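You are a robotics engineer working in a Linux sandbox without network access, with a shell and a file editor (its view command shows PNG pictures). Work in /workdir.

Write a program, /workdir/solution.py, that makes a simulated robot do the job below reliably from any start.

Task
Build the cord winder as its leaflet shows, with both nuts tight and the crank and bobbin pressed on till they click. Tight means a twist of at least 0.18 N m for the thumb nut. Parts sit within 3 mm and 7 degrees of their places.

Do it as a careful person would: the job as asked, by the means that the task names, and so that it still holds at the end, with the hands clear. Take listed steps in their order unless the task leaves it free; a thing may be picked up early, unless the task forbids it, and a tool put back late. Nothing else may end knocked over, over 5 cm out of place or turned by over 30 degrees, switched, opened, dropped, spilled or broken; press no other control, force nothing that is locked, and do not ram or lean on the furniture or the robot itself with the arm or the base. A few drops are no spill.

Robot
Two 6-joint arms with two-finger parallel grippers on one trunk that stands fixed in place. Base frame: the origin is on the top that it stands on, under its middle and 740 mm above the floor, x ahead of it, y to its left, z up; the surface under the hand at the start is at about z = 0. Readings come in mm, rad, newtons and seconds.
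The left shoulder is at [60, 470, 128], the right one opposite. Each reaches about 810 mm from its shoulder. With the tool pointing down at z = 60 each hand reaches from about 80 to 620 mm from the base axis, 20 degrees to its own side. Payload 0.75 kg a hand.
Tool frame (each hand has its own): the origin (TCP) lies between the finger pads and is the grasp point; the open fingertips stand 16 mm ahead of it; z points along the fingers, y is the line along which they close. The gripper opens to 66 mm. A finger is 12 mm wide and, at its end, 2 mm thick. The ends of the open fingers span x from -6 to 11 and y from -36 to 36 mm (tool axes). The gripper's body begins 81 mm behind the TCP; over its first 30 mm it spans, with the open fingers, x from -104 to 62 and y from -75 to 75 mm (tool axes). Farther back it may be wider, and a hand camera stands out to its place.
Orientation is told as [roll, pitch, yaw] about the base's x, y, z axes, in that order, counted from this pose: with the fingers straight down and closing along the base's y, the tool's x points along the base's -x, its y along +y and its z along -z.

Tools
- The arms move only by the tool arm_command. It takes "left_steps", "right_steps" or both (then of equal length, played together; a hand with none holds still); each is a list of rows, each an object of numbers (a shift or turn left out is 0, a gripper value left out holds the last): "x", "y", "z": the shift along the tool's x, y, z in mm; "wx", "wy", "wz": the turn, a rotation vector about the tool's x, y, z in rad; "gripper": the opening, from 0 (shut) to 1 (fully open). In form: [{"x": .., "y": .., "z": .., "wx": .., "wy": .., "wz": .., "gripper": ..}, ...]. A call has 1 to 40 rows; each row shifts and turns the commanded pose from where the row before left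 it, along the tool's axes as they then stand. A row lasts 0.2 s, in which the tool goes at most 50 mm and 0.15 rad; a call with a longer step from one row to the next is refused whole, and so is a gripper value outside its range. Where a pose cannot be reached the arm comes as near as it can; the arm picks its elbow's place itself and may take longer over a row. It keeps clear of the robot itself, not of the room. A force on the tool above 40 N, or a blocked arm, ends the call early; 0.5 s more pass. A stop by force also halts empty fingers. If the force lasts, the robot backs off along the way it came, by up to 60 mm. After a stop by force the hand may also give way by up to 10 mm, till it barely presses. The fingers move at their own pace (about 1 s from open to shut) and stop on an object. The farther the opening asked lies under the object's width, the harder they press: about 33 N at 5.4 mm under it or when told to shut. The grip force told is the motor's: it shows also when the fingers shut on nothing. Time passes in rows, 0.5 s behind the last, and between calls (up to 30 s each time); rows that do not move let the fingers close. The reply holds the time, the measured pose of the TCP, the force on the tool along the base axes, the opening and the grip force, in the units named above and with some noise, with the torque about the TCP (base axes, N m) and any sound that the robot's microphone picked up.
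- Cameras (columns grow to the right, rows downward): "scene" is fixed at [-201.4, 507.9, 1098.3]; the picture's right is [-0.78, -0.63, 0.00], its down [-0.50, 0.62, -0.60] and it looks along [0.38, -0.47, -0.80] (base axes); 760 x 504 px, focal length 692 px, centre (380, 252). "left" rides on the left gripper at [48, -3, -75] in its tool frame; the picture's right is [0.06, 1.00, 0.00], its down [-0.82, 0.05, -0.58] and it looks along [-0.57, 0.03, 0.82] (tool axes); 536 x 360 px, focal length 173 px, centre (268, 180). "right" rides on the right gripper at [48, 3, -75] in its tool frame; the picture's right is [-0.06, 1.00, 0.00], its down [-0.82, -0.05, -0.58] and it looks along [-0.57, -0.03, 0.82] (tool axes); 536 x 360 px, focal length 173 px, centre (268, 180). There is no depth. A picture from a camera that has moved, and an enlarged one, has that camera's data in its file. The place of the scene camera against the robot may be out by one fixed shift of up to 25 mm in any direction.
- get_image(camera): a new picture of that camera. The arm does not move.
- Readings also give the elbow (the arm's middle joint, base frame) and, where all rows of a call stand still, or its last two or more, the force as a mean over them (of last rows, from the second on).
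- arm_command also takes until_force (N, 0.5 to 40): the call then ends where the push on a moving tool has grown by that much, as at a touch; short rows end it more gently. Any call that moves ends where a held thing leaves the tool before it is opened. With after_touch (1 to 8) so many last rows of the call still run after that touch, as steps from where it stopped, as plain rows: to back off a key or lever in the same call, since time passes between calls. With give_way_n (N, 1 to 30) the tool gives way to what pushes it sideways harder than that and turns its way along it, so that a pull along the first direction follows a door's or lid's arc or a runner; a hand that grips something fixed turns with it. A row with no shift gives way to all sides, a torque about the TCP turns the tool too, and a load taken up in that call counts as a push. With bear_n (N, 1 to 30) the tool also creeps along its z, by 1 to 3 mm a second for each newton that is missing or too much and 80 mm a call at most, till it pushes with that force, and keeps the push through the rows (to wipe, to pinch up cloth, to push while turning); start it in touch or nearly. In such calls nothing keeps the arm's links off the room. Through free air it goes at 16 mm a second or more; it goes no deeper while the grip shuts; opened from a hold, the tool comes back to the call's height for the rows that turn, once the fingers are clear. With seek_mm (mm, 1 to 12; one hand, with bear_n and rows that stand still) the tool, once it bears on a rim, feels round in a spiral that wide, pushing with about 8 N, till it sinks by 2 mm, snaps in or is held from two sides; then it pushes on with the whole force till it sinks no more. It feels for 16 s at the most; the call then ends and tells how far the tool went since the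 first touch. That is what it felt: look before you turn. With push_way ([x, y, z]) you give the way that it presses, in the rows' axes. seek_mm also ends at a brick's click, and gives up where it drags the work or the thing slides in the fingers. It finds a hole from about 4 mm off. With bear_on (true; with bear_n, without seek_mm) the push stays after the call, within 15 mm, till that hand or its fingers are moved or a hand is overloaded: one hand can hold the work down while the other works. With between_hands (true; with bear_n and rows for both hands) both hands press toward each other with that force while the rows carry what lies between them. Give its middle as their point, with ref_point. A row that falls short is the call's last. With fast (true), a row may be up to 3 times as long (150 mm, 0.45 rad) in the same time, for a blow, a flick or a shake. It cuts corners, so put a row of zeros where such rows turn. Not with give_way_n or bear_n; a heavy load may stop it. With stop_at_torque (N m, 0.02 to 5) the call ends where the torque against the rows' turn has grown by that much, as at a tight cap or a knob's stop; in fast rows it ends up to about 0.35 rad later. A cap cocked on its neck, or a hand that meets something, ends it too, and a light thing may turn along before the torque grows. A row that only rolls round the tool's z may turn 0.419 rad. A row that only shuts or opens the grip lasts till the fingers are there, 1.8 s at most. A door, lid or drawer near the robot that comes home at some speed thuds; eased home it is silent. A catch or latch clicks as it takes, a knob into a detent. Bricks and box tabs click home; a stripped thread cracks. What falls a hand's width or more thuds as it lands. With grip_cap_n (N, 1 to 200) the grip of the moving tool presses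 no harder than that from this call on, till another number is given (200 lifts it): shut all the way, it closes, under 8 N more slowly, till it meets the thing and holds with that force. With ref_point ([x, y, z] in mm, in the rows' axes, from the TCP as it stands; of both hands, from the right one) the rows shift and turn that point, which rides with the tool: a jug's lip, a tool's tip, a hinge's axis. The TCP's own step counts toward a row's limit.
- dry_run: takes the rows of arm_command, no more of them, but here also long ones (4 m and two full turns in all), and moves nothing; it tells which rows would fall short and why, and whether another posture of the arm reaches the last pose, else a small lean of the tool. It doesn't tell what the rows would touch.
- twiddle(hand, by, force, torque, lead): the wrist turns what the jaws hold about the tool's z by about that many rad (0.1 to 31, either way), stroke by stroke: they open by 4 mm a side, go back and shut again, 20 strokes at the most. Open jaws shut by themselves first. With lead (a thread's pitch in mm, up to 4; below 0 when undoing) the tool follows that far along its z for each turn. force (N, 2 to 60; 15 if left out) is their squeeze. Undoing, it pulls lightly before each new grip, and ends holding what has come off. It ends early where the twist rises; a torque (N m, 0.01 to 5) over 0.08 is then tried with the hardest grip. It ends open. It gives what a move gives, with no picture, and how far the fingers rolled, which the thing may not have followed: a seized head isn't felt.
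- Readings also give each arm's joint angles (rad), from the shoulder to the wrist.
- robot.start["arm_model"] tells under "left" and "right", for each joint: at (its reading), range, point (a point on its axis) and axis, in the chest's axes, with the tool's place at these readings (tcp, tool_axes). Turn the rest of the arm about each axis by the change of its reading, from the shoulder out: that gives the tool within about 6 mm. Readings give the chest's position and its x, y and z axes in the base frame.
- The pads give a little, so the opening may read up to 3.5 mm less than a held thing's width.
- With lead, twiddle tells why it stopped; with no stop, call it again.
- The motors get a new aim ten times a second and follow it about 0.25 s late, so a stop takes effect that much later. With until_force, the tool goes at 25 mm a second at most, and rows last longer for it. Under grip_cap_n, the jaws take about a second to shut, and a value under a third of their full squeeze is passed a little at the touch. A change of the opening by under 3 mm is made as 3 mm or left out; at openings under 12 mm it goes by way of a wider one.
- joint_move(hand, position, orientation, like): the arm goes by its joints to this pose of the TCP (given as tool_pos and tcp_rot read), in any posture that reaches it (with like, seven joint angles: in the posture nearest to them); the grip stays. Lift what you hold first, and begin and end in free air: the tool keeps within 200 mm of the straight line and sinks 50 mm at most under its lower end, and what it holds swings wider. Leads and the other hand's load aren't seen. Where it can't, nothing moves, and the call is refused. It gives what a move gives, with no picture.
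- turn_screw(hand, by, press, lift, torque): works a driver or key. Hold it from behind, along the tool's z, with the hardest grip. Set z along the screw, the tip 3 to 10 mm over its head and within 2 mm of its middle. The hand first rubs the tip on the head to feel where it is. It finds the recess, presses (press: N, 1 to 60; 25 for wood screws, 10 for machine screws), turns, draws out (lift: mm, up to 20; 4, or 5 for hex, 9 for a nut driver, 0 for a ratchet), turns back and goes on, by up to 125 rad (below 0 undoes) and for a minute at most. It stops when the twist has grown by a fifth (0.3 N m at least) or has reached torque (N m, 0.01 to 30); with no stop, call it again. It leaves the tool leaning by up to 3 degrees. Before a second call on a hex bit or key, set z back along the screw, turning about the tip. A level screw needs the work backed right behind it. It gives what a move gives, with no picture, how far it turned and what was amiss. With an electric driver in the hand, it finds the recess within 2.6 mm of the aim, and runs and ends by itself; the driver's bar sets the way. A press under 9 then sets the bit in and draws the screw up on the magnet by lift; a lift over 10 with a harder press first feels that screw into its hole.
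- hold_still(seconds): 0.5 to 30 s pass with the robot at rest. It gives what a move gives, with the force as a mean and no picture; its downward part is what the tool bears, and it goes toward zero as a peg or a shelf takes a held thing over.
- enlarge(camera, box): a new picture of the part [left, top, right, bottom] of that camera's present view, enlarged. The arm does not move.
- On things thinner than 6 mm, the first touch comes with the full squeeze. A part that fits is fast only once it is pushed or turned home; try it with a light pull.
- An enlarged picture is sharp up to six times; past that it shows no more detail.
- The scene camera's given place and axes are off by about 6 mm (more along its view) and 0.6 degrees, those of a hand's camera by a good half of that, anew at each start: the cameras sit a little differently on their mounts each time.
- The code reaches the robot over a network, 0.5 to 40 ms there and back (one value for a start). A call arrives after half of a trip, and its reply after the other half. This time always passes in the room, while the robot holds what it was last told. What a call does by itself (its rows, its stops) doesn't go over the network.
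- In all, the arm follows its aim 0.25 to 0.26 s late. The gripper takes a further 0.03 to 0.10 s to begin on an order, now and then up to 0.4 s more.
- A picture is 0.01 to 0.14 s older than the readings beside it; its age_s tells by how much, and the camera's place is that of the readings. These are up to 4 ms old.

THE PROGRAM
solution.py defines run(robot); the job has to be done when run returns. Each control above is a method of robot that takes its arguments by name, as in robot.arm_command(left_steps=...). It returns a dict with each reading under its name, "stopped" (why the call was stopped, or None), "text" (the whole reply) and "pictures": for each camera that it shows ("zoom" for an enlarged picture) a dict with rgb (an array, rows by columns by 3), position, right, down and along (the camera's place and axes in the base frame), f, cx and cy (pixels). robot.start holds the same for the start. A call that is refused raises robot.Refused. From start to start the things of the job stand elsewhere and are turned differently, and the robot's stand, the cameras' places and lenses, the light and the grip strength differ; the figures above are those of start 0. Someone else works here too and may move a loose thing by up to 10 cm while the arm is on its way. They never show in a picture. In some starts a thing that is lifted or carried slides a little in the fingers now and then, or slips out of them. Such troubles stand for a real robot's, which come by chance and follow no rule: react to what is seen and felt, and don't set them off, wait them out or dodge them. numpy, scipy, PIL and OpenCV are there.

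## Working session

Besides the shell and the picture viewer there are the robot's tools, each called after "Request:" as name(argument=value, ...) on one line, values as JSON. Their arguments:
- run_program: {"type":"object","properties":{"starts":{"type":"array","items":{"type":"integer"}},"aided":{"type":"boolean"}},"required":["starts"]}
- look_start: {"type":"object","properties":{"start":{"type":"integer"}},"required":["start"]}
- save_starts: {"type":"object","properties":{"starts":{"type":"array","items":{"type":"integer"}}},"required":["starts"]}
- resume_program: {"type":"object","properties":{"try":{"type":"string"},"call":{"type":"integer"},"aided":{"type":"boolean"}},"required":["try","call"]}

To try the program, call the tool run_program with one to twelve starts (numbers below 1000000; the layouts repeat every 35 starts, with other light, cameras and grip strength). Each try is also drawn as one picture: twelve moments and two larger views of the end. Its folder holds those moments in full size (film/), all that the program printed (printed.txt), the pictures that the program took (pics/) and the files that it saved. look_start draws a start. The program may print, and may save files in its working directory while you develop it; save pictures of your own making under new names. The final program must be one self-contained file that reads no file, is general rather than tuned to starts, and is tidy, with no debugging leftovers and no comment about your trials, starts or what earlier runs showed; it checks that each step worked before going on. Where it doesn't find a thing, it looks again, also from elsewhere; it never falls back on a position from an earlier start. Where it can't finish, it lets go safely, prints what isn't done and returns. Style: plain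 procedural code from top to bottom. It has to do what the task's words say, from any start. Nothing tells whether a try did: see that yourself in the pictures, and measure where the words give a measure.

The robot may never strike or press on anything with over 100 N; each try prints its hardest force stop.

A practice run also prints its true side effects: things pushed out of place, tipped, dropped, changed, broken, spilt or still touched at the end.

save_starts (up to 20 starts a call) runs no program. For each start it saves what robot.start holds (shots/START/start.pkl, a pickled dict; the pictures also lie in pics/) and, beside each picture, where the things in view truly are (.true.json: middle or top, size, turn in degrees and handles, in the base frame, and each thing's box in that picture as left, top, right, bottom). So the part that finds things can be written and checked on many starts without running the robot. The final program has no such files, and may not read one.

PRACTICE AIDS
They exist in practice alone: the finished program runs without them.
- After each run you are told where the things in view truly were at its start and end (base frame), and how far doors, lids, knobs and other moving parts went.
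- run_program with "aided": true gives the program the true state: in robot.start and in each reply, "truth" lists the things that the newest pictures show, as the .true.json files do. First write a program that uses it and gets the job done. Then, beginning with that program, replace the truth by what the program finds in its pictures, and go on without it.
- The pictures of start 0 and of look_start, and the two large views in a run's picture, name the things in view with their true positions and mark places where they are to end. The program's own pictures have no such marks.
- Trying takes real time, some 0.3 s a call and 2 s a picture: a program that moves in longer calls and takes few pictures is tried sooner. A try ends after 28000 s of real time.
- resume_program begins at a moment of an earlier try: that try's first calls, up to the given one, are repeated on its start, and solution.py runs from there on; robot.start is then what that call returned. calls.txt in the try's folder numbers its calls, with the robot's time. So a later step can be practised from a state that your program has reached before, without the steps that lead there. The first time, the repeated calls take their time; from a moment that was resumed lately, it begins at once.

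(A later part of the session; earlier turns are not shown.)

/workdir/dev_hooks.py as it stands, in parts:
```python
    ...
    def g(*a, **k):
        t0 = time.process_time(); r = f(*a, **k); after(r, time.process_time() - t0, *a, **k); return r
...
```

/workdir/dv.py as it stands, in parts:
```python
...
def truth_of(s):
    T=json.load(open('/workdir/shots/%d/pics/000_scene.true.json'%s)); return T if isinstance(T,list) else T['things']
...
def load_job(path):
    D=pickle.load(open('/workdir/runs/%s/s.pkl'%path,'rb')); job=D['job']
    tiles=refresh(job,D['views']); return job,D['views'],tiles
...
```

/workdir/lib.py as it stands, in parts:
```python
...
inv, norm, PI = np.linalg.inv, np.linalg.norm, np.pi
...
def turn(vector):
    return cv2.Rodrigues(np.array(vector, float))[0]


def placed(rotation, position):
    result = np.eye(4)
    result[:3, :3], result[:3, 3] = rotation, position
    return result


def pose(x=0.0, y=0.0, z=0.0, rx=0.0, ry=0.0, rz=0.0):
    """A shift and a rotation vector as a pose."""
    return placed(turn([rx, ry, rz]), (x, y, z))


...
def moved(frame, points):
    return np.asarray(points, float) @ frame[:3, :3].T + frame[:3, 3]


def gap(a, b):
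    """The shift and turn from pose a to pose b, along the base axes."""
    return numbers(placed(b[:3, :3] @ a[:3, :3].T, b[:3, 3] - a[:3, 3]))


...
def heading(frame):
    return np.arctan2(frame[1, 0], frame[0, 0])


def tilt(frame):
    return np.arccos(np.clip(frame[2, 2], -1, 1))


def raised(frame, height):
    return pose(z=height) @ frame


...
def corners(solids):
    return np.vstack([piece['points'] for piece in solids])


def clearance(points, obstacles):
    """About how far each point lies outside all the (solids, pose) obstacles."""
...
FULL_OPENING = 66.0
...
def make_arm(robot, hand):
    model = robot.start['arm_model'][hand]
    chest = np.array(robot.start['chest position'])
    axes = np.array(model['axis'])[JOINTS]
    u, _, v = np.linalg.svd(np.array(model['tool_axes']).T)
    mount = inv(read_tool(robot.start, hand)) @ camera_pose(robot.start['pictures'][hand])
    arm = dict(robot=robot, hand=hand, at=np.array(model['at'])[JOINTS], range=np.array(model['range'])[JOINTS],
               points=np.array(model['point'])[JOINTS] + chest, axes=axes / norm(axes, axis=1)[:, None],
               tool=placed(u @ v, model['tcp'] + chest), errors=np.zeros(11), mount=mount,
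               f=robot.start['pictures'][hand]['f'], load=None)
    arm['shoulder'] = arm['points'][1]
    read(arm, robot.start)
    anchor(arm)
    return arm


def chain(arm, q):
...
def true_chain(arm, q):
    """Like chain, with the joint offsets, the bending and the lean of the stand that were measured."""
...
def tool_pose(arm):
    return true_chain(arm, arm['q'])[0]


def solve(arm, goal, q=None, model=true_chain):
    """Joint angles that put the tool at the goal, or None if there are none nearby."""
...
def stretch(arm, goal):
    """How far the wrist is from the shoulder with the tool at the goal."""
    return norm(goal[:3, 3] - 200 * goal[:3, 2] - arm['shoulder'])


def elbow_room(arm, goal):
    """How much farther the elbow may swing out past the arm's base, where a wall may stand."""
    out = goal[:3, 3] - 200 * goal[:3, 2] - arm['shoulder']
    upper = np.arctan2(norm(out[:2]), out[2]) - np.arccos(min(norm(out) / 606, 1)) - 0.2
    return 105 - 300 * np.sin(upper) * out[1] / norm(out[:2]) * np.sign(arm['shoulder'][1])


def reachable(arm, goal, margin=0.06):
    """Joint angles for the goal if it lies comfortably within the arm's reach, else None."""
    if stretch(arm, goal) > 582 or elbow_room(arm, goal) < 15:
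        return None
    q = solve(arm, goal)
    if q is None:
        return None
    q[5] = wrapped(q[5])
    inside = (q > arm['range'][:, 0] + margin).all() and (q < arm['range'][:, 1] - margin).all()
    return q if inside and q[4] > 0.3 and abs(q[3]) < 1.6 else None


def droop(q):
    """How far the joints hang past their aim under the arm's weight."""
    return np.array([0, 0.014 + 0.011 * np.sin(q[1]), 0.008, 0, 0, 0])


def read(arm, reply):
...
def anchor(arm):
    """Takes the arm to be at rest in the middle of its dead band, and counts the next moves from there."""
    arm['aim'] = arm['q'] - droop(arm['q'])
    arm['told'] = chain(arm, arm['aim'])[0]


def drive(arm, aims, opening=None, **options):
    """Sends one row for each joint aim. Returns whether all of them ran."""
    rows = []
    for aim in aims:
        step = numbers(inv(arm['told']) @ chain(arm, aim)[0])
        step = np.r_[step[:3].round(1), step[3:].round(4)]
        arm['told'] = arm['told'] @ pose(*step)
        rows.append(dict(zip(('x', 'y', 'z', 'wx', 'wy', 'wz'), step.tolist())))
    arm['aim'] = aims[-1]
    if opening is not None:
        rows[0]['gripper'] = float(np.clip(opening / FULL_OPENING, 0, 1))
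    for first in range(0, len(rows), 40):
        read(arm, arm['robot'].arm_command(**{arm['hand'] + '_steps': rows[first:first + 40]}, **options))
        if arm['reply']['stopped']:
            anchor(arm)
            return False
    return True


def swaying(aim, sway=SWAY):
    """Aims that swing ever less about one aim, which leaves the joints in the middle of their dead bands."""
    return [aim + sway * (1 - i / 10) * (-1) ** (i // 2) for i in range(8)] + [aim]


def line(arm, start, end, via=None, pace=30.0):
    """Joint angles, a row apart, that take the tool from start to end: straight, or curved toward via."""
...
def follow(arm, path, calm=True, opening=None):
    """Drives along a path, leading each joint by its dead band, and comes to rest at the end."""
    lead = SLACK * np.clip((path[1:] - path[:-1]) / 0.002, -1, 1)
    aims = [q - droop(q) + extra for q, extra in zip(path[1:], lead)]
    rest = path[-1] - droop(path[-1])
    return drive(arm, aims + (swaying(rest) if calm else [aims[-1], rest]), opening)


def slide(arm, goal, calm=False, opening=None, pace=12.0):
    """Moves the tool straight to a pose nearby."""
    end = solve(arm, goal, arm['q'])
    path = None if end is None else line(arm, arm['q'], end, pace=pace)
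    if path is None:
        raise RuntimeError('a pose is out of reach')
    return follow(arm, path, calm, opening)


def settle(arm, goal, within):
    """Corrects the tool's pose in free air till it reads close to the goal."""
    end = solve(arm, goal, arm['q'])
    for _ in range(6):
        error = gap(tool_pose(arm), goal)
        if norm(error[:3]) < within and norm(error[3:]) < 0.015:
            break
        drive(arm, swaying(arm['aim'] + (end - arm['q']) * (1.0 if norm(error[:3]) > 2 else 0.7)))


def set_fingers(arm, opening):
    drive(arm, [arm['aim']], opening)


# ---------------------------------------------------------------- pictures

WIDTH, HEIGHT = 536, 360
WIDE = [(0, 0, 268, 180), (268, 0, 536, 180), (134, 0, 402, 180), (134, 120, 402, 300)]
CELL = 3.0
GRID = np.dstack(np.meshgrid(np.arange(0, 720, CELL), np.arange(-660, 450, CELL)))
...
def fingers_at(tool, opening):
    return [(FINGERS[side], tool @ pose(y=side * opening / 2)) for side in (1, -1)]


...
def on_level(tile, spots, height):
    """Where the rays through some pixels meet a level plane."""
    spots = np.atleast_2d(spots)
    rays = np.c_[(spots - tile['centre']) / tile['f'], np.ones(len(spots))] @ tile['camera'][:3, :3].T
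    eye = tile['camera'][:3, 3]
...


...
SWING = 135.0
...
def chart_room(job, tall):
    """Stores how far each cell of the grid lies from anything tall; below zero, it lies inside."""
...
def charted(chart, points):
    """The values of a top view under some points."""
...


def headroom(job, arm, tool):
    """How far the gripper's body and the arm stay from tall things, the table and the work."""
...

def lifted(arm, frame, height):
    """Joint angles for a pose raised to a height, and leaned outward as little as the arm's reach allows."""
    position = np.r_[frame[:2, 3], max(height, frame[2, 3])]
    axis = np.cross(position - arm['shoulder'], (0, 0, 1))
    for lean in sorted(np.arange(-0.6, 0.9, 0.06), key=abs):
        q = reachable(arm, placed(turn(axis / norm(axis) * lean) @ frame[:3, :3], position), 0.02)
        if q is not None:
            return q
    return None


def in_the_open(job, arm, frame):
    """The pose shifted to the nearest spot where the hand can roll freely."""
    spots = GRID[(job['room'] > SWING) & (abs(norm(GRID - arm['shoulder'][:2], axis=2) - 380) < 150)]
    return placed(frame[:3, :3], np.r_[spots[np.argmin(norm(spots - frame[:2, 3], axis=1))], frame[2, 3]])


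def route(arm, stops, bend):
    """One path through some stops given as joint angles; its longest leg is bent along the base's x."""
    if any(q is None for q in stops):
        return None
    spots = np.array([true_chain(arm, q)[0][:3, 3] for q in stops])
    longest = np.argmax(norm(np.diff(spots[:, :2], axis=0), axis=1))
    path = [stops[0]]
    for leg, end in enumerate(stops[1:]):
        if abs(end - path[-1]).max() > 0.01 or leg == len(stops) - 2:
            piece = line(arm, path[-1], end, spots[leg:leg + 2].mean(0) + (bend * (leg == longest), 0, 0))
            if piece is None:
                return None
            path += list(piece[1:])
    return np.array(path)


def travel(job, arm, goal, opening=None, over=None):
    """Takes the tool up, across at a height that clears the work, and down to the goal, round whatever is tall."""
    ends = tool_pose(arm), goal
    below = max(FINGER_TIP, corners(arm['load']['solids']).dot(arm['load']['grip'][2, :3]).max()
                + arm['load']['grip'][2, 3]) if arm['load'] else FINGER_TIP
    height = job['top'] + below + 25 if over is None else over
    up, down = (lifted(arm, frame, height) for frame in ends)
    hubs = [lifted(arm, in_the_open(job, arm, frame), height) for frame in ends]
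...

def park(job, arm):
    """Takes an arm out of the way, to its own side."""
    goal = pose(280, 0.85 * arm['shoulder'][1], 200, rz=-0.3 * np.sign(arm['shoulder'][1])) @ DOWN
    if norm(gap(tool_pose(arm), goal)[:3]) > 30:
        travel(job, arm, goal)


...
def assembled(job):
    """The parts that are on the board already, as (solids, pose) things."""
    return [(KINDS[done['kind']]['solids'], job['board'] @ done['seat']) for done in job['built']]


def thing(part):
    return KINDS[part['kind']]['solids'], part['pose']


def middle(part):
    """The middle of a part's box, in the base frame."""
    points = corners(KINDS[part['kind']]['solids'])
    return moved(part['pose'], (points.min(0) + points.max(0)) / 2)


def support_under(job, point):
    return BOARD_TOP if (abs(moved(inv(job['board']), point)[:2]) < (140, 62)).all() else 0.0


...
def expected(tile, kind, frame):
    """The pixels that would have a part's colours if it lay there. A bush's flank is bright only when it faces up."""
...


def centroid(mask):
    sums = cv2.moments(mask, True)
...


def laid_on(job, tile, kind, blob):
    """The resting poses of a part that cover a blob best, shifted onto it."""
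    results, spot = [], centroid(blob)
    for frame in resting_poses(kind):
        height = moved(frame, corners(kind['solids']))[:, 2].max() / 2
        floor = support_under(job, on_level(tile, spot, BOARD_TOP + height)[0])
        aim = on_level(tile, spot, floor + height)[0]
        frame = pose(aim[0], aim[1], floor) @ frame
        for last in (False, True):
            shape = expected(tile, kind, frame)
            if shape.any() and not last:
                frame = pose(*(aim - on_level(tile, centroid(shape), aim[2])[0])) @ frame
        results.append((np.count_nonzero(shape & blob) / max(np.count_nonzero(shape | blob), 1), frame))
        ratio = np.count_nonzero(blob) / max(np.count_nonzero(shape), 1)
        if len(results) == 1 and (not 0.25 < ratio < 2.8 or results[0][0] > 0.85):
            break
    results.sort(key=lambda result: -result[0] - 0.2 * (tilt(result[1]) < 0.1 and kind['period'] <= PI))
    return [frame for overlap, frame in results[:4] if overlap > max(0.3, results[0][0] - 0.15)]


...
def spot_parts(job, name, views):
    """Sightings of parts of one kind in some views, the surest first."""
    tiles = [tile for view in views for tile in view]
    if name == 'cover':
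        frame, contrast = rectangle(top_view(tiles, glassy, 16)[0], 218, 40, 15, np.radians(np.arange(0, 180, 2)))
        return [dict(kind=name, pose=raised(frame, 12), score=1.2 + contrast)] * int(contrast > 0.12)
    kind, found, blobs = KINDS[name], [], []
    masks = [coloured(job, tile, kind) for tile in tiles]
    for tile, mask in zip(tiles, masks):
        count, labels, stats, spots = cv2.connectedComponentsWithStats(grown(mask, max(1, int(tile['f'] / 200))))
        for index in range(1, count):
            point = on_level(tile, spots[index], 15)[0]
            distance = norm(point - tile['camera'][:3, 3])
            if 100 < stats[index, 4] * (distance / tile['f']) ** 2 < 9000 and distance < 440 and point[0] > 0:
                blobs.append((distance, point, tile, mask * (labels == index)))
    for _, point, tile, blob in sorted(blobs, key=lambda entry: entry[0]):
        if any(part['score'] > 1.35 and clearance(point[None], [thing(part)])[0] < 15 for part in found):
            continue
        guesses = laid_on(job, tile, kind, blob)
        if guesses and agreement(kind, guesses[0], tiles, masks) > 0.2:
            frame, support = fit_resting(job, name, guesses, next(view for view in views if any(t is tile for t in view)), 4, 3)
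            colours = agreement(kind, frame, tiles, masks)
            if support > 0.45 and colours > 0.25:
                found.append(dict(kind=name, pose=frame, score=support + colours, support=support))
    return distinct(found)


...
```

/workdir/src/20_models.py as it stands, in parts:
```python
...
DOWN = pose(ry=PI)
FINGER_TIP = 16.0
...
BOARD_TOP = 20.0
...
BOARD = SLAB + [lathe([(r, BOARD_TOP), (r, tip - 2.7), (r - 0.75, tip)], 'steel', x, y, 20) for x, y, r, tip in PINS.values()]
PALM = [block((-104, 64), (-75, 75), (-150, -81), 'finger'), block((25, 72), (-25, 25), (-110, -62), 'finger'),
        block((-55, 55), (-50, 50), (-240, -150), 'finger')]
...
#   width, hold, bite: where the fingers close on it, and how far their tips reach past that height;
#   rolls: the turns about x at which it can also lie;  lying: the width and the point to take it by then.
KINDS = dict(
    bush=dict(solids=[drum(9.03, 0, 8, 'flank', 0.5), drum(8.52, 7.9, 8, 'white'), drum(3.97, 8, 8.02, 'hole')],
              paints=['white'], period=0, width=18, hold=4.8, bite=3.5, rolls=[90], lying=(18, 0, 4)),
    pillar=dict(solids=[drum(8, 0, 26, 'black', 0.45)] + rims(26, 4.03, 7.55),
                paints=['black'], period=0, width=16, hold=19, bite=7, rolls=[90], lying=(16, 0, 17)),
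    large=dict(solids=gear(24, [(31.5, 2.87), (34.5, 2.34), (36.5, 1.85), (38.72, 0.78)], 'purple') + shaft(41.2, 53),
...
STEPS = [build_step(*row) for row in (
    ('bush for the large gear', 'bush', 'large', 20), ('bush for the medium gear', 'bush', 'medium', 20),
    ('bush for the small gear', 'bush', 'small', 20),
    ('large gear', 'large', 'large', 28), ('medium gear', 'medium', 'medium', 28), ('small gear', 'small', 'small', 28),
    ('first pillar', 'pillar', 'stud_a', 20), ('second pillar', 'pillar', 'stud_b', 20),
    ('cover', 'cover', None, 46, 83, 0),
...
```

View /workdir/pics/a.png

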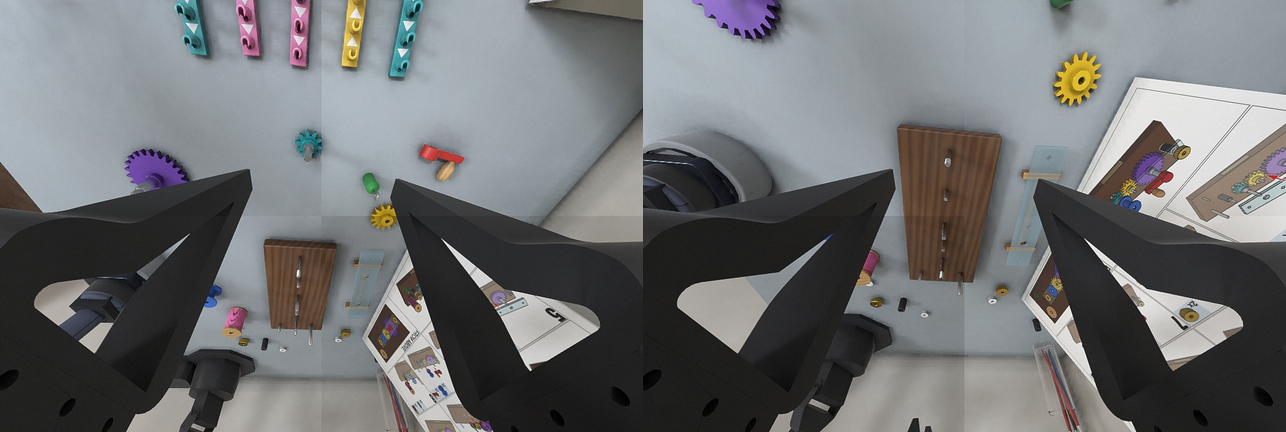

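```bash
cd /workdir && python3 - <<'EOF'
p='/workdir/src/55_finding.py'; s=open(p).read()
s=s.replace('''        for last in (False, True):
            shape = expected(tile, kind, frame)
            if shape.any() and not last:
                frame = pose(*(aim - on_level(tile, centroid(shape), aim[2])[0])) @ frame
''','''        for _ in range(5):
            shape = expected(tile, kind, frame)
            shift = aim - on_level(tile, centroid(shape), aim[2])[0]
            if not shape.any() or norm(shift) < 1:
                break
            frame = pose(*shift) @ frame
''')
s=s.replace("return [dict(kind=name, pose=raised(frame, 12), score=1.2 + contrast)] * int(contrast > 0.12)","return [dict(kind=name, pose=raised(frame, 12), score=1.2 + contrast)] * int(contrast > 0.1)")
open(p,'w').write(s)

p='/workdir/src/30_arms.py'; s=open(p).read()
s=s.replace("def reachable(arm, goal, margin=0.06):","def reachable(arm, goal):").replace("inside = (q > arm['range'][:, 0] + margin).all() and (q < arm['range'][:, 1] - margin).all()","inside = (q > arm['range'][:, 0] + 0.03).all() and (q < arm['range'][:, 1] - 0.03).all()")
s=s.replace('''    """Sends one row for each joint aim. Returns whether all of them ran."""''','''    """Sends one row for each joint aim."""''')
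s=s.replace('''            anchor(arm)
            return False
    return True
''','''            anchor(arm)
            raise RuntimeError('the %s arm was %s' % (arm['hand'], arm['reply']['stopped']))
''')
s=s.replace("    return drive(arm, aims + (swaying","    drive(arm, aims + (swaying").replace("    return follow(arm, path, calm, opening)","    follow(arm, path, calm, opening)")
a=s.index("def settle(")
s=s[:a]+'''def settle(arm, goal, within):
    """Corrects the tool's pose in free air till it reads close to the goal."""
    end = solve(arm, goal, arm['q'])
    for _ in range(5):
        error = gap(tool_pose(arm), goal)
        if norm(error[:3]) < within and norm(error[3:]) < 0.02:
            break
        drive(arm, swaying(arm['aim'] + (end - arm['q']) * (1.0 if norm(error[:3]) > 2 else 0.7)))


def set_fingers(arm, opening):
    drive(arm, [arm['aim']], opening)


def relax(arm):
    """Takes the strain off an arm that leans on something."""
    drive(arm, [arm['q'] - droop(arm['q'])] * 2)
'''
open(p,'w').write(s)

p='/workdir/src/45_travel.py'; s=open(p).read()
a=s.index("def lifted("); b=s.index("def park(")
s=s[:a]+'''def lifted(arm, frame, height):
    """The pose raised to a height, and leaned as little as the arm's reach allows; or None."""
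    position = np.r_[frame[:2, 3], max(height, frame[2, 3])]
    axis = np.cross(position - arm['shoulder'], (0, 0, 1))
    for lean in sorted(np.arange(-0.9, 0.9, 0.06), key=abs):
        leaned = placed(turn(axis / norm(axis) * lean) @ frame[:3, :3], position)
        if reachable(arm, leaned) is not None:
            return leaned
    return None


def in_the_open(job, arm, frame):
    """The pose shifted to the nearest spot where the hand can roll freely."""
    near = abs(norm(GRID - arm['shoulder'][:2], axis=2) - 380) < 150
    spots = GRID[near & (job['room'] >= min(SWING, job['room'][near].max()))]
    return placed(frame[:3, :3], np.r_[spots[np.argmin(norm(spots - frame[:2, 3], axis=1))], frame[2, 3]])


def route(arm, stops, bend):
    """One path from where the arm is through some poses, or None; its longest leg is bent along the base's x."""
    ends = [None if stop is None else reachable(arm, stop) for stop in stops]
    if any(q is None for q in ends):
        return None
    spots = np.array([frame[:3, 3] for frame in [tool_pose(arm)] + stops])
    longest = np.argmax(norm(np.diff(spots[:, :2], axis=0), axis=1))
    path = [arm['q']]
    for leg, end in enumerate(ends):
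        if abs(end - path[-1]).max() > 0.01 or len(path) == 1 and leg == len(ends) - 1:
            piece = line(arm, path[-1], end, spots[leg:leg + 2].mean(0) + (bend * (leg == longest), 0, 0))
            if piece is None:
                return None
            path += list(piece[1:])
    path[-1] = ends[-1]
    return np.array(path)


def hang(arm, tool):
    """How far the fingers and what they hold reach below the tool's origin."""
    things = fingers_at(tool, FULL_OPENING) + ([thing(arm['load'], tool)] if arm['load'] else [])
    return tool[2, 3] - min(moved(frame, corners(solids))[:, 2].min() for solids, frame in things)


def travel(job, arm, goal, opening=None):
    """Takes the tool up, across at a height that clears the work, and down to the goal, round whatever is tall."""
    if goal is None:
        raise RuntimeError('a pose is out of reach')
    ends = tool_pose(arm), goal
    height = job['top'] + max(hang(arm, frame) for frame in ends) + 22
    up, down = (lifted(arm, frame, height) for frame in ends)
    hubs = [lifted(arm, in_the_open(job, arm, frame), height) for frame in ends]
    wanted = min(15, *(headroom(job, arm, frame) - 3 for frame in ends))
    best, path = -np.inf, None
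    for stops, bend in ([], 0), ([], 120), (hubs, 0), (hubs, 120), (hubs, -120), (hubs, 240):
        candidate = route(arm, [up, *stops, down, goal], bend)
        room = -np.inf if candidate is None else min(headroom(job, arm, true_chain(arm, q)[0]) for q in candidate)
        if room > best:
            best, path = room, candidate
        if best >= wanted:
            break
    if path is None:
        raise RuntimeError('the %s arm has no way to a pose' % arm['hand'])
    follow(arm, path, True, opening)


'''+s[b:]
open(p,'w').write(s)

p='/workdir/src/55_finding.py'; s=open(p).read()
s=s.replace('''def thing(part):
    return KINDS[part['kind']]['solids'], part['pose']


''','')
s=s.replace("[(KINDS[done['kind']]['solids'], job['board'] @ done['seat']) for done in job['built']]","[thing(part, job['board']) for part in job['built']]")
a=s.index("def middle("); b=s.index("def support_under")
mid=s[a:b]; s=s[:a]+s[b:]
open(p,'w').write(s)
p='/workdir/src/20_models.py'; s=open(p).read()
s+='''

def thing(part, within=np.eye(4)):
    """A part's solids and pose. A part is a dict with its kind and its pose in the base, the tool or the board."""
    return KINDS[part['kind']]['solids'], within @ part['pose']


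'''+mid.rstrip()+'\n'
s=s.replace("#   rolls: the turns about x at which it can also lie;  lying: the width and the point to take it by then.","#   rolls: the turns about x at which it can also lie;  lying: the width, and x and z of the point to take it by then;\n#   teeter: a tilt from which it surely drops back on its foot.")
for k,v in dict(bush=0.4,pillar=0.17,large=0.7,medium=0.8,small=0.25,cover=0,nut=0.3,bobbin=0.35,crank=0.3,guide=0.12,spool=0.3).items():
    i=s.index("    %s=dict(solids"%k); j=s.index("rolls=",i); s=s[:j]+"teeter=%s, "%v+s[j:]
open(p,'w').write(s)
EOF
cat > src/60_planning.py <<'EOF'


# ---------------------------------------------------------------- choosing how to take a part

PAD_X = 2.0
SPARE = 15.0
TIP_CORNERS = np.array([(x, 0, FINGER_TIP) for x in (-5, 9)], float)
SLAB_TOP = np.array([(x, y, BOARD_TOP - 4) for x in np.linspace(-140, 140, 41) for y in np.linspace(-62, 62, 19)])
PUSHED = ('nut', 'bobbin', 'crank')


def likely_parts(job):
    """The surest sightings: of each kind, as many as are still to be built in."""
    wanted, parts = [step['kind'] for step in STEPS[len(job['built']):]], []
    for part in sorted(job['loose'], key=lambda part: -part['score']):
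        if part['kind'] in wanted:
            wanted.remove(part['kind'])
            parts.append(part)
    return parts


def obstacles(job, part):
    """Points on all the low things that a hand has to stay clear of, but for this part."""
    things = [(BOARD[1:], job['board'])] + assembled(job) + [thing(other) for other in likely_parts(job) if other is not part]
    litter = job['clutter'][charted(job['room'], job['clutter']) > 0]
    if part in [other for other in job['loose'] if other is part]:
        litter = litter[clearance(np.c_[litter, np.full(len(litter), middle(part)[2])], [thing(part)]) > 9]
    points = np.vstack([moved(job['board'], SLAB_TOP), np.c_[litter, np.full(len(litter), 14.0)]]
                       + [moved(frame, corners(solids)) for solids, frame in things])
    return points[np.unique((points / 4).round(), axis=0, return_index=True)[1]]


def hindrance(job, arm, tool, width, points):
    """How bad a pose is for taking hold or letting go: 0 where there is plenty of room, infinite out of reach."""
    above = raised(tool, 25)
    q = reachable(arm, tool) if stretch(arm, above) < 580 and elbow_room(arm, above) > 17 else None
    if q is None:
        return np.inf
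    near = points[norm(points - moved(tool, (0, 0, -80)), axis=1) < 200]
    fingers = clearance(near, fingers_at(tool, width + SPARE)).min(initial=99)
    palm = clearance(near, [(PALM, tool)]).min(initial=99)
    joints = np.minimum(q - arm['range'][:, 0], arm['range'][:, 1] - q).min()
    shortfalls = np.array([(9 - fingers) / 3.5, (15 - palm) / 6, (20 - headroom(job, arm, tool)) / 14,
                           (stretch(arm, above) - 540) / 25, (0.45 - joints) / 0.14, (abs(q[3]) - 0.5) / 0.6])
    return (np.maximum(shortfalls, 0) ** 2).sum()


def grasps(job, part):
    """The ways to take a part: the tool's lean about the closing line, the width of the grip and the tool's pose."""
    kind, frame = KINDS[part['kind']], part['pose']
    yaws = np.arange(24) * PI / 12
    if tilt(frame) < 0.5:
        width, spot, bite, leans = kind['width'], (0, 0, kind['hold']), kind['bite'], (0, 0.2, 0.35, 0.5)
        if kind['period'] > PI:
            yaws = heading(frame) + np.array([0, PI])
    else:
        width, spot, bite, leans = kind['lying'][0], (kind['lying'][1], 0, kind['lying'][2]), 6, (0, 0.3, 0.45, 0.6, 0.75, 0.87)
        if tilt(frame) < 2.9:
            yaws = np.arctan2(frame[1, 2], frame[0, 2]) + np.array([0, PI])
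    spot = moved(frame, spot)
    for lean in sorted({side * lean for lean in leans for side in (1, -1)}):
        for yaw in yaws:
            tool = pose(*spot, rz=yaw) @ DOWN @ pose(ry=lean) @ pose(x=-PAD_X * (part['kind'] != 'nut'), z=bite - FINGER_TIP)
            floor = spot[2] - bite - 0.5 if tilt(frame) < 0.5 else moved(frame, corners(kind['solids']))[:, 2].min() + 1
            yield lean, width, raised(tool, max(0, floor - moved(tool, TIP_CORNERS)[:, 2].min()))


def meshing(job, name):
    """The turn on the board at which a gear's teeth fall between those of the gear before it."""
    before = job['built'][-1]
    own, other = KINDS[name]['period'], KINDS[before['kind']]['period']
    return PI + own / 2 - heading(before['pose']) * own / other


def seats(job, step):
    """All the poses on the board in which a part counts as rightly placed."""
    period = KINDS[step['kind']]['period']
    if step['kind'] in ('medium', 'small'):
        yaws = meshing(job, step['kind']) + np.arange(0, 2 * PI - 0.01, period)
    else:
        yaws = np.arange(0, 2 * PI - 0.01, period if step['keyed'] else PI / 12)
    return [step['seat'] @ pose(rz=yaw) for yaw in yaws]


def best_seat(job, arm, step, held, width, points):
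    """The cost and pose of the seat that suits a part as it is held."""
    options = []
    for seat in seats(job, step):
        tool = job['board'] @ seat @ inv(held)
        over = raised(tool, step['entry'] - seat[2, 3] + 8)
        options.append((hindrance(job, arm, tool, width, points) + max(0, stretch(arm, over) - 555) / 8
                        + (np.inf if stretch(arm, over) > 580 else 0), seat))
    return min(options, key=lambda option: option[0])


def free_spots(job, arm, step, radius, points):
    """Bare places on the table with their costs, least where the arm that can reach the part's seat takes it easily."""
    seat = raised(job['board'] @ step['seat'], 60) @ DOWN
    taker = min(job['arms'].values(), key=lambda other: stretch(other, seat))
    spots = GRID[::6, ::6].reshape(-1, 2)
    own, reach = (norm(spots - other['shoulder'][:2], axis=1) for other in (arm, taker))
    free, room = cKDTree(points[:, :2]).query(spots)[0] - radius, charted(job['room'], spots)
    costs = (np.clip((35 - free) / 12, 0, 9) ** 2 + np.clip((135 - room) / 30, 0, 9) ** 2
             + np.clip(abs(reach - 400) / 20 - 6, 0, 5) + np.clip(abs(own - 400) / 50 - 2, 0, 9))
    usable = np.flatnonzero((free > 14) & (room > 70) & (own < 650) & (spots[:, 0] > 90))
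    return [(costs[index], spots[index]) for index in usable[np.argsort(costs[usable])][:40]]


def best_spot(job, arm, step, held, width, points, limit):
    """The cost and tool pose for setting a part down: upright if that can be, else a quarter turn on, else as it lay."""
    kind = KINDS[step['kind']]
    upright = np.arctan2(held[0, 2], -held[2, 2])
    shape = moved(held, corners(kind['solids']))
    best = limit, None
    for extra, left in (0, 0), (1, kind['teeter']), (9, PI / 2), (12, abs(upright)):
        lean = upright - np.sign(upright) * left
        if abs(lean) > 0.88 or left > abs(upright) or left > 0 and abs(upright) < 0.6:
            continue
        body = moved(DOWN @ pose(ry=lean), shape)
        centre = (body.min(0) + body.max(0)) / 2
        height = max(0.3 - body[:, 2].min(), 0.5 - moved(DOWN @ pose(ry=lean), TIP_CORNERS)[:, 2].min())
        for cost, spot in free_spots(job, arm, step, norm(body[:, :2] - centre[:2], axis=1).max(), points):
            for yaw in np.arange(12) * PI / 6:
                tool = pose(*spot, height, rz=yaw) @ pose(-centre[0], -centre[1]) @ DOWN @ pose(ry=lean)
                inward = (arm['shoulder'][:2] - spot) / norm(arm['shoulder'][:2] - spot)
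                total = extra + cost + 2 * abs(lean) + (left > 1) * 4 * (1 - (tool @ held)[:2, 2] @ inward)
                if total < best[0]:
                    total += hindrance(job, arm, tool, width, points)
                    best = min(best, (total, tool), key=lambda option: option[0])
    return best


def plan(job, part, step):
    """The arm and the tool's pose to take a part with, and whether it can then go straight to its seat."""
    points, standing = obstacles(job, part), tilt(part['pose']) < 0.5
    picks = [(hindrance(job, arm, tool, width, points) + abs(lean) * (6 if standing else 2), arm, lean, width, tool)
             for arm in job['arms'].values() for lean, width, tool in grasps(job, part)]
    best, tried = (200, None), set()
    for cost, arm, lean, width, tool in sorted(picks, key=lambda pick: pick[0]):
        if cost >= best[0]:
            break
        held = inv(tool) @ part['pose']
        way = arm['hand'], lean, np.sign(held[0, 2]) * (not standing)
        if standing and (step['keyed'] or way not in tried) and (lean == 0 or step['kind'] not in PUSHED):
            total = cost + best_seat(job, arm, step, held, width, points)[0]
            if total < best[0]:
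                best = total, (arm, tool, True)
        detour = 5 + 6 * part.get('moves', 0) * standing + 100 * (step['kind'] == 'cover')
        if way not in tried and cost + detour < best[0]:
            total, down = best_spot(job, arm, step, held, width, points, best[0] - cost - detour)
            if down is not None:
                best = cost + detour + total, (arm, tool, False)
        tried.add(way)
    if best[1] is None:
        raise RuntimeError('no hand can get at the %s' % step['name'])
    return best[1]
EOF
sed -i 's/    if part in \[other for other in job\[.loose.\] if other is part\]:/    if part is not None:/' src/60_planning.py
./build.sh; cat > t23.py <<'EOF'
from dv import *
import lib,copy
NAME={'white bush':'bush','large gear':'large','medium gear':'medium','small gear':'small','black pillar':'pillar','gear cover':'cover','cord spool':'spool','cord guide':'guide','thumb nut':'nut','crank':'crank','empty bobbin':'bobbin'}
job0,_,_=load_job('012_start2')
for a in job0['arms'].values(): a['errors']*=0
def world(s):
    tr=truth_of(s); job=dict(arms=job0['arms'],board=pose(*tr[0]['centre'][:2],rz=np.radians(tr[0]['yaw'])),top=66,built=[],loose=[])
    for t in tr:
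        if t['name'] not in NAME: continue
        k=NAME[t['name']]; c=t['centre']; T=pose(c[0],c[1],12*(k=='cover'),rz=np.radians(t['yaw']))
        if k=='crank': T=pose(*c,rz=np.radians(t['yaw']))@pose(rx=PI/2)@pose(-18,0,-18)
        job['loose'].append(dict(kind=k,pose=T,score=1.5))
        if k=='cover': C=T
    X,Y=GRID[...,0],GRID[...,1]
    chart_room(job,((X>C[0,3]+70)&(abs(Y-job['board'][1,3])<210))|((X>520)&(Y>360))|(norm(GRID-[60,470],axis=2)<115)|(norm(GRID-[60,-470],axis=2)<115)|(Y<-620))
    job['clutter']=np.vstack([GRID[(Y>325)&(X>180)&(X<500)],moved(C,[(x,y,0) for x in(-70,70) for y in range(-26,27,4)])[:,:2]])
    return job
if __name__=='__main__':
  for s in map(int,sys.argv[1:]):
    job=world(s); row=[]; t0=time.time()
    for step in STEPS:
        txt=''
        for n in range(4):
            part=[p for p in job['loose'] if p['kind']==step['kind']]
            if not part: txt='missing'; arm=None; break
            part=part[0]
            try: arm,tool,direct=plan(job,part,step)
            except RuntimeError as e: txt+=' FAIL'; arm=None; break
            lean,w,_=min(grasps(job,part),key=lambda g:norm(g[2]-tool)); pts=obstacles(job,part); held=inv(tool)@part['pose']
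            txt+='%s%s'%(arm['hand'][0].upper(),'' if lean==0 else '%+d'%np.degrees(lean)); c=hindrance(job,arm,tool,w,pts)
            if c>1.5: txt+='(%.0f)'%c
            if direct:
                c,seat=best_seat(job,arm,step,held,w,pts)
                if c>1.5: txt+='[%.0f]'%c
                break
            c,down=best_spot(job,arm,step,held,w,pts,999); T=down@held; txt+='>%d,%d[%.0f]>'%(*T[:2,3],c)
            part['pose']=pose(*T[:2,3],rz=heading(T)) if tilt(T)<0.9 else T; part['moves']=part.get('moves',0)+1
        job['loose']=[p for p in job['loose'] if p is not part]; job['built'].append(dict(kind=step['kind'],pose=step['seat']))
        job['top']=max(job['top'],moved(step['seat'],corners(KINDS[step['kind']]['solids']))[:,2].max())
        row.append(step['kind'][:3]+':'+txt)
    print(s,'%.0fs'%(time.time()-t0),' '.join(row),flush=True)
EOF
export OMP_NUM_THREADS=1 OPENBLAS_NUM_THREADS=1; python3 t23.py 0 1 2 3 4 5 6 7 8 9 > o1.txt 2>&1 & python3 t23.py 10 11 12 13 14 15 16 17 18 19 > o2.txt 2>&1; wait; cat o1.txt o2.txt
```

```text
0 18s bus:R bus:R bus:R lar:L-28[2] med:L-20 sma:L-11 pil:R pil:R cov:R(4) nut:R nut:R bob:R cra:L-25>169,-52[15]>R>510,-455[11]>R-25(3)>371,-322[4]>R gui:L-28 spo:R+11
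1 25s bus:R bus:R bus:R lar:L med:L-11 sma:R pil:R+11 pil:R cov:R+11(5) nut:R>162,-30[0]>L nut:R bob:R cra:L-42>144,45[3]>L gui:L>162,24[1]>R spo:R
2 16s bus:R+20 bus:R bus:R lar:L-28[2] med:L-20 sma:L+20 pil:R+11 pil:R cov:R(5) nut:R nut:R+11>486,-480[0]>R bob:R cra:L>168,17[10]>L-42(2)>144,-26[3]>R gui:L spo:R-11
3 16s bus:R bus:R+28 bus:R lar:L-20 med:L>162,42[0]>R sma:R pil:R pil:R cov:R(5) nut:R(7) nut:R bob:R cra:L-42>180,27[2]>R gui:R spo:R
4 19s bus:R bus:R bus:R lar:L med:R sma:L+20 pil:R-20 pil:R cov:R(5) nut:R>180,6[0]>L nut:R bob:R+20>162,-120[1]>R cra:L-34>353,253[2]>L gui:L(3)>180,6[1]>R spo:R
5 18s bus:R+11 bus:R bus:R lar:L med:L+20 sma:L-28[2] pil:R-20[2] pil:R cov:R-20(3) nut:R>180,6[0]>L nut:R bob:R cra:L>449,276[10]>L+25>237,222[3]>L[2] gui:R spo:R
6 17s bus:R bus:R bus:R lar:L med:L+11 sma:L-20 pil:R-20 pil:R cov:R-11(5) nut:R>180,6[0]>L nut:R+11>342,-300[0]>R bob:R cra:L+17>186,179[10]>L>258,161[9]>L>258,161[9]>L>258,161[9]> gui:L>180,-11[1]>R spo:R
7 21s bus:R bus:R bus:R lar:L med:L+11 sma:L+20 pil:R-11 pil:R cov:R(5) nut:R>162,-30[0]>L nut:R(5) bob:R cra:L>150,17[11]>L-42(2)>125,45[3]>L gui:L>162,24[1]>R spo:R+20
8 16s bus:R bus:R+11 bus:R lar:L-11 med:L-28 sma:L>180,-11[0]>R pil:R-11 pil:R+11 cov:R(4) nut:R+28>180,-30[1]>L nut:R bob:R cra:L-34>162,-8[3]>R gui:R-11 spo:R
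9 14s bus:R bus:R+11 bus:R lar:L-20 med:R sma:L+20>162,24[1]>R pil:R pil:R cov:R(6) nut:R nut:R bob:R+20(3)>432,-480[1]>R cra:L-34>148,53[3]>R gui:L>162,42[0]>R spo:R
10 14s bus:R bus:R bus:R lar:R med:L>180,24[0]>R sma:R-28 pil:R+11(2) pil:R cov:R(5) nut:R nut:R+28>198,-12[1]>R bob:R cra:R+17>431,-444[10]>R>431,-444[9]>R>431,-444[9]>R>431,-444[9]> gui:L>180,-11[0]>R spo:R+28
11 18s bus:R bus:R bus:L+11(2)>162,42[1]>R lar:R med:L+28>144,42[2]>R sma:R pil:R+11 pil:R cov:R+11(5) nut:R+28>180,5[1]>R nut:R bob:R cra:L-34>162,-8[3]>R gui:L>162,42[0]>R spo:R
12 16s bus:R bus:R bus:R lar:L-11 med:L-28 sma:L>180,42[1]>R pil:R pil:R cov:R(5) nut:R nut:R bob:R+11>378,-480[0]>R cra:R-25(3)>371,-462[4]>R gui:L>162,24[1]>R spo:R
13 18s bus:R bus:R bus:R lar:L-28 med:L>180,6[0]>R sma:L>180,-12[0]>R pil:R pil:R+11 cov:R(4) nut:R nut:R bob:R cra:L-42>162,27[2]>R gui:L>180,24[0]>R spo:R+28
14 14s bus:R+28 bus:R bus:R+11 lar:L>180,-12[0]>R med:L-28[2] sma:R-20(2) pil:R pil:R cov:R(4) nut:R nut:R bob:R cra:L-25>155,59[5]>R gui:L>180,24[0]>R spo:R
15 16s bus:R bus:R bus:R lar:R med:L>180,-11[0]>R sma:L>180,6[0]>R pil:R pil:R cov:R(4) nut:R nut:R(2) bob:R(2) cra:L>186,-36[10]>R>366,-401[10]>R+25>162,-126[3]>R gui:R-11 spo:R
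16 23s bus:R+11 bus:R bus:R lar:L-20 med:L>180,24[0]>R sma:R-28 pil:R pil:R cov:R(3) nut:R nut:R+11(7)>179,-12[0]>R bob:R cra:L>168,17[10]>L+34>144,-44[3]>R gui:L>180,-12[1]>R spo:R
17 23s bus:R+11 bus:R bus:R+20(4) lar:L med:L-20 sma:R pil:R-11 pil:R cov:R(3) nut:R>180,-12[0]>L nut:R bob:R+11(3)>144,-120[0]>R cra:L>168,17[10]>L-42(2)>144,45[2]>R gui:L>180,6[1]>R spo:R
18 15s bus:R bus:R bus:R lar:R med:R+11 sma:L>180,-12[0]>R pil:R+11 pil:R-11 cov:R(4) nut:R nut:R bob:R cra:L-34>162,-8[3]>R gui:L>180,6[0]>R spo:R
19 16s bus:R bus:R bus:R lar:L med:L-11 sma:L+20 pil:R-20 pil:missing cov:R(3) nut:R>162,-30[0]>L nut:R bob:R+20>162,-102[1]>R cra:L+34(3)>305,240[12]>L+25>291,204[3]>L gui:R spo:R
```

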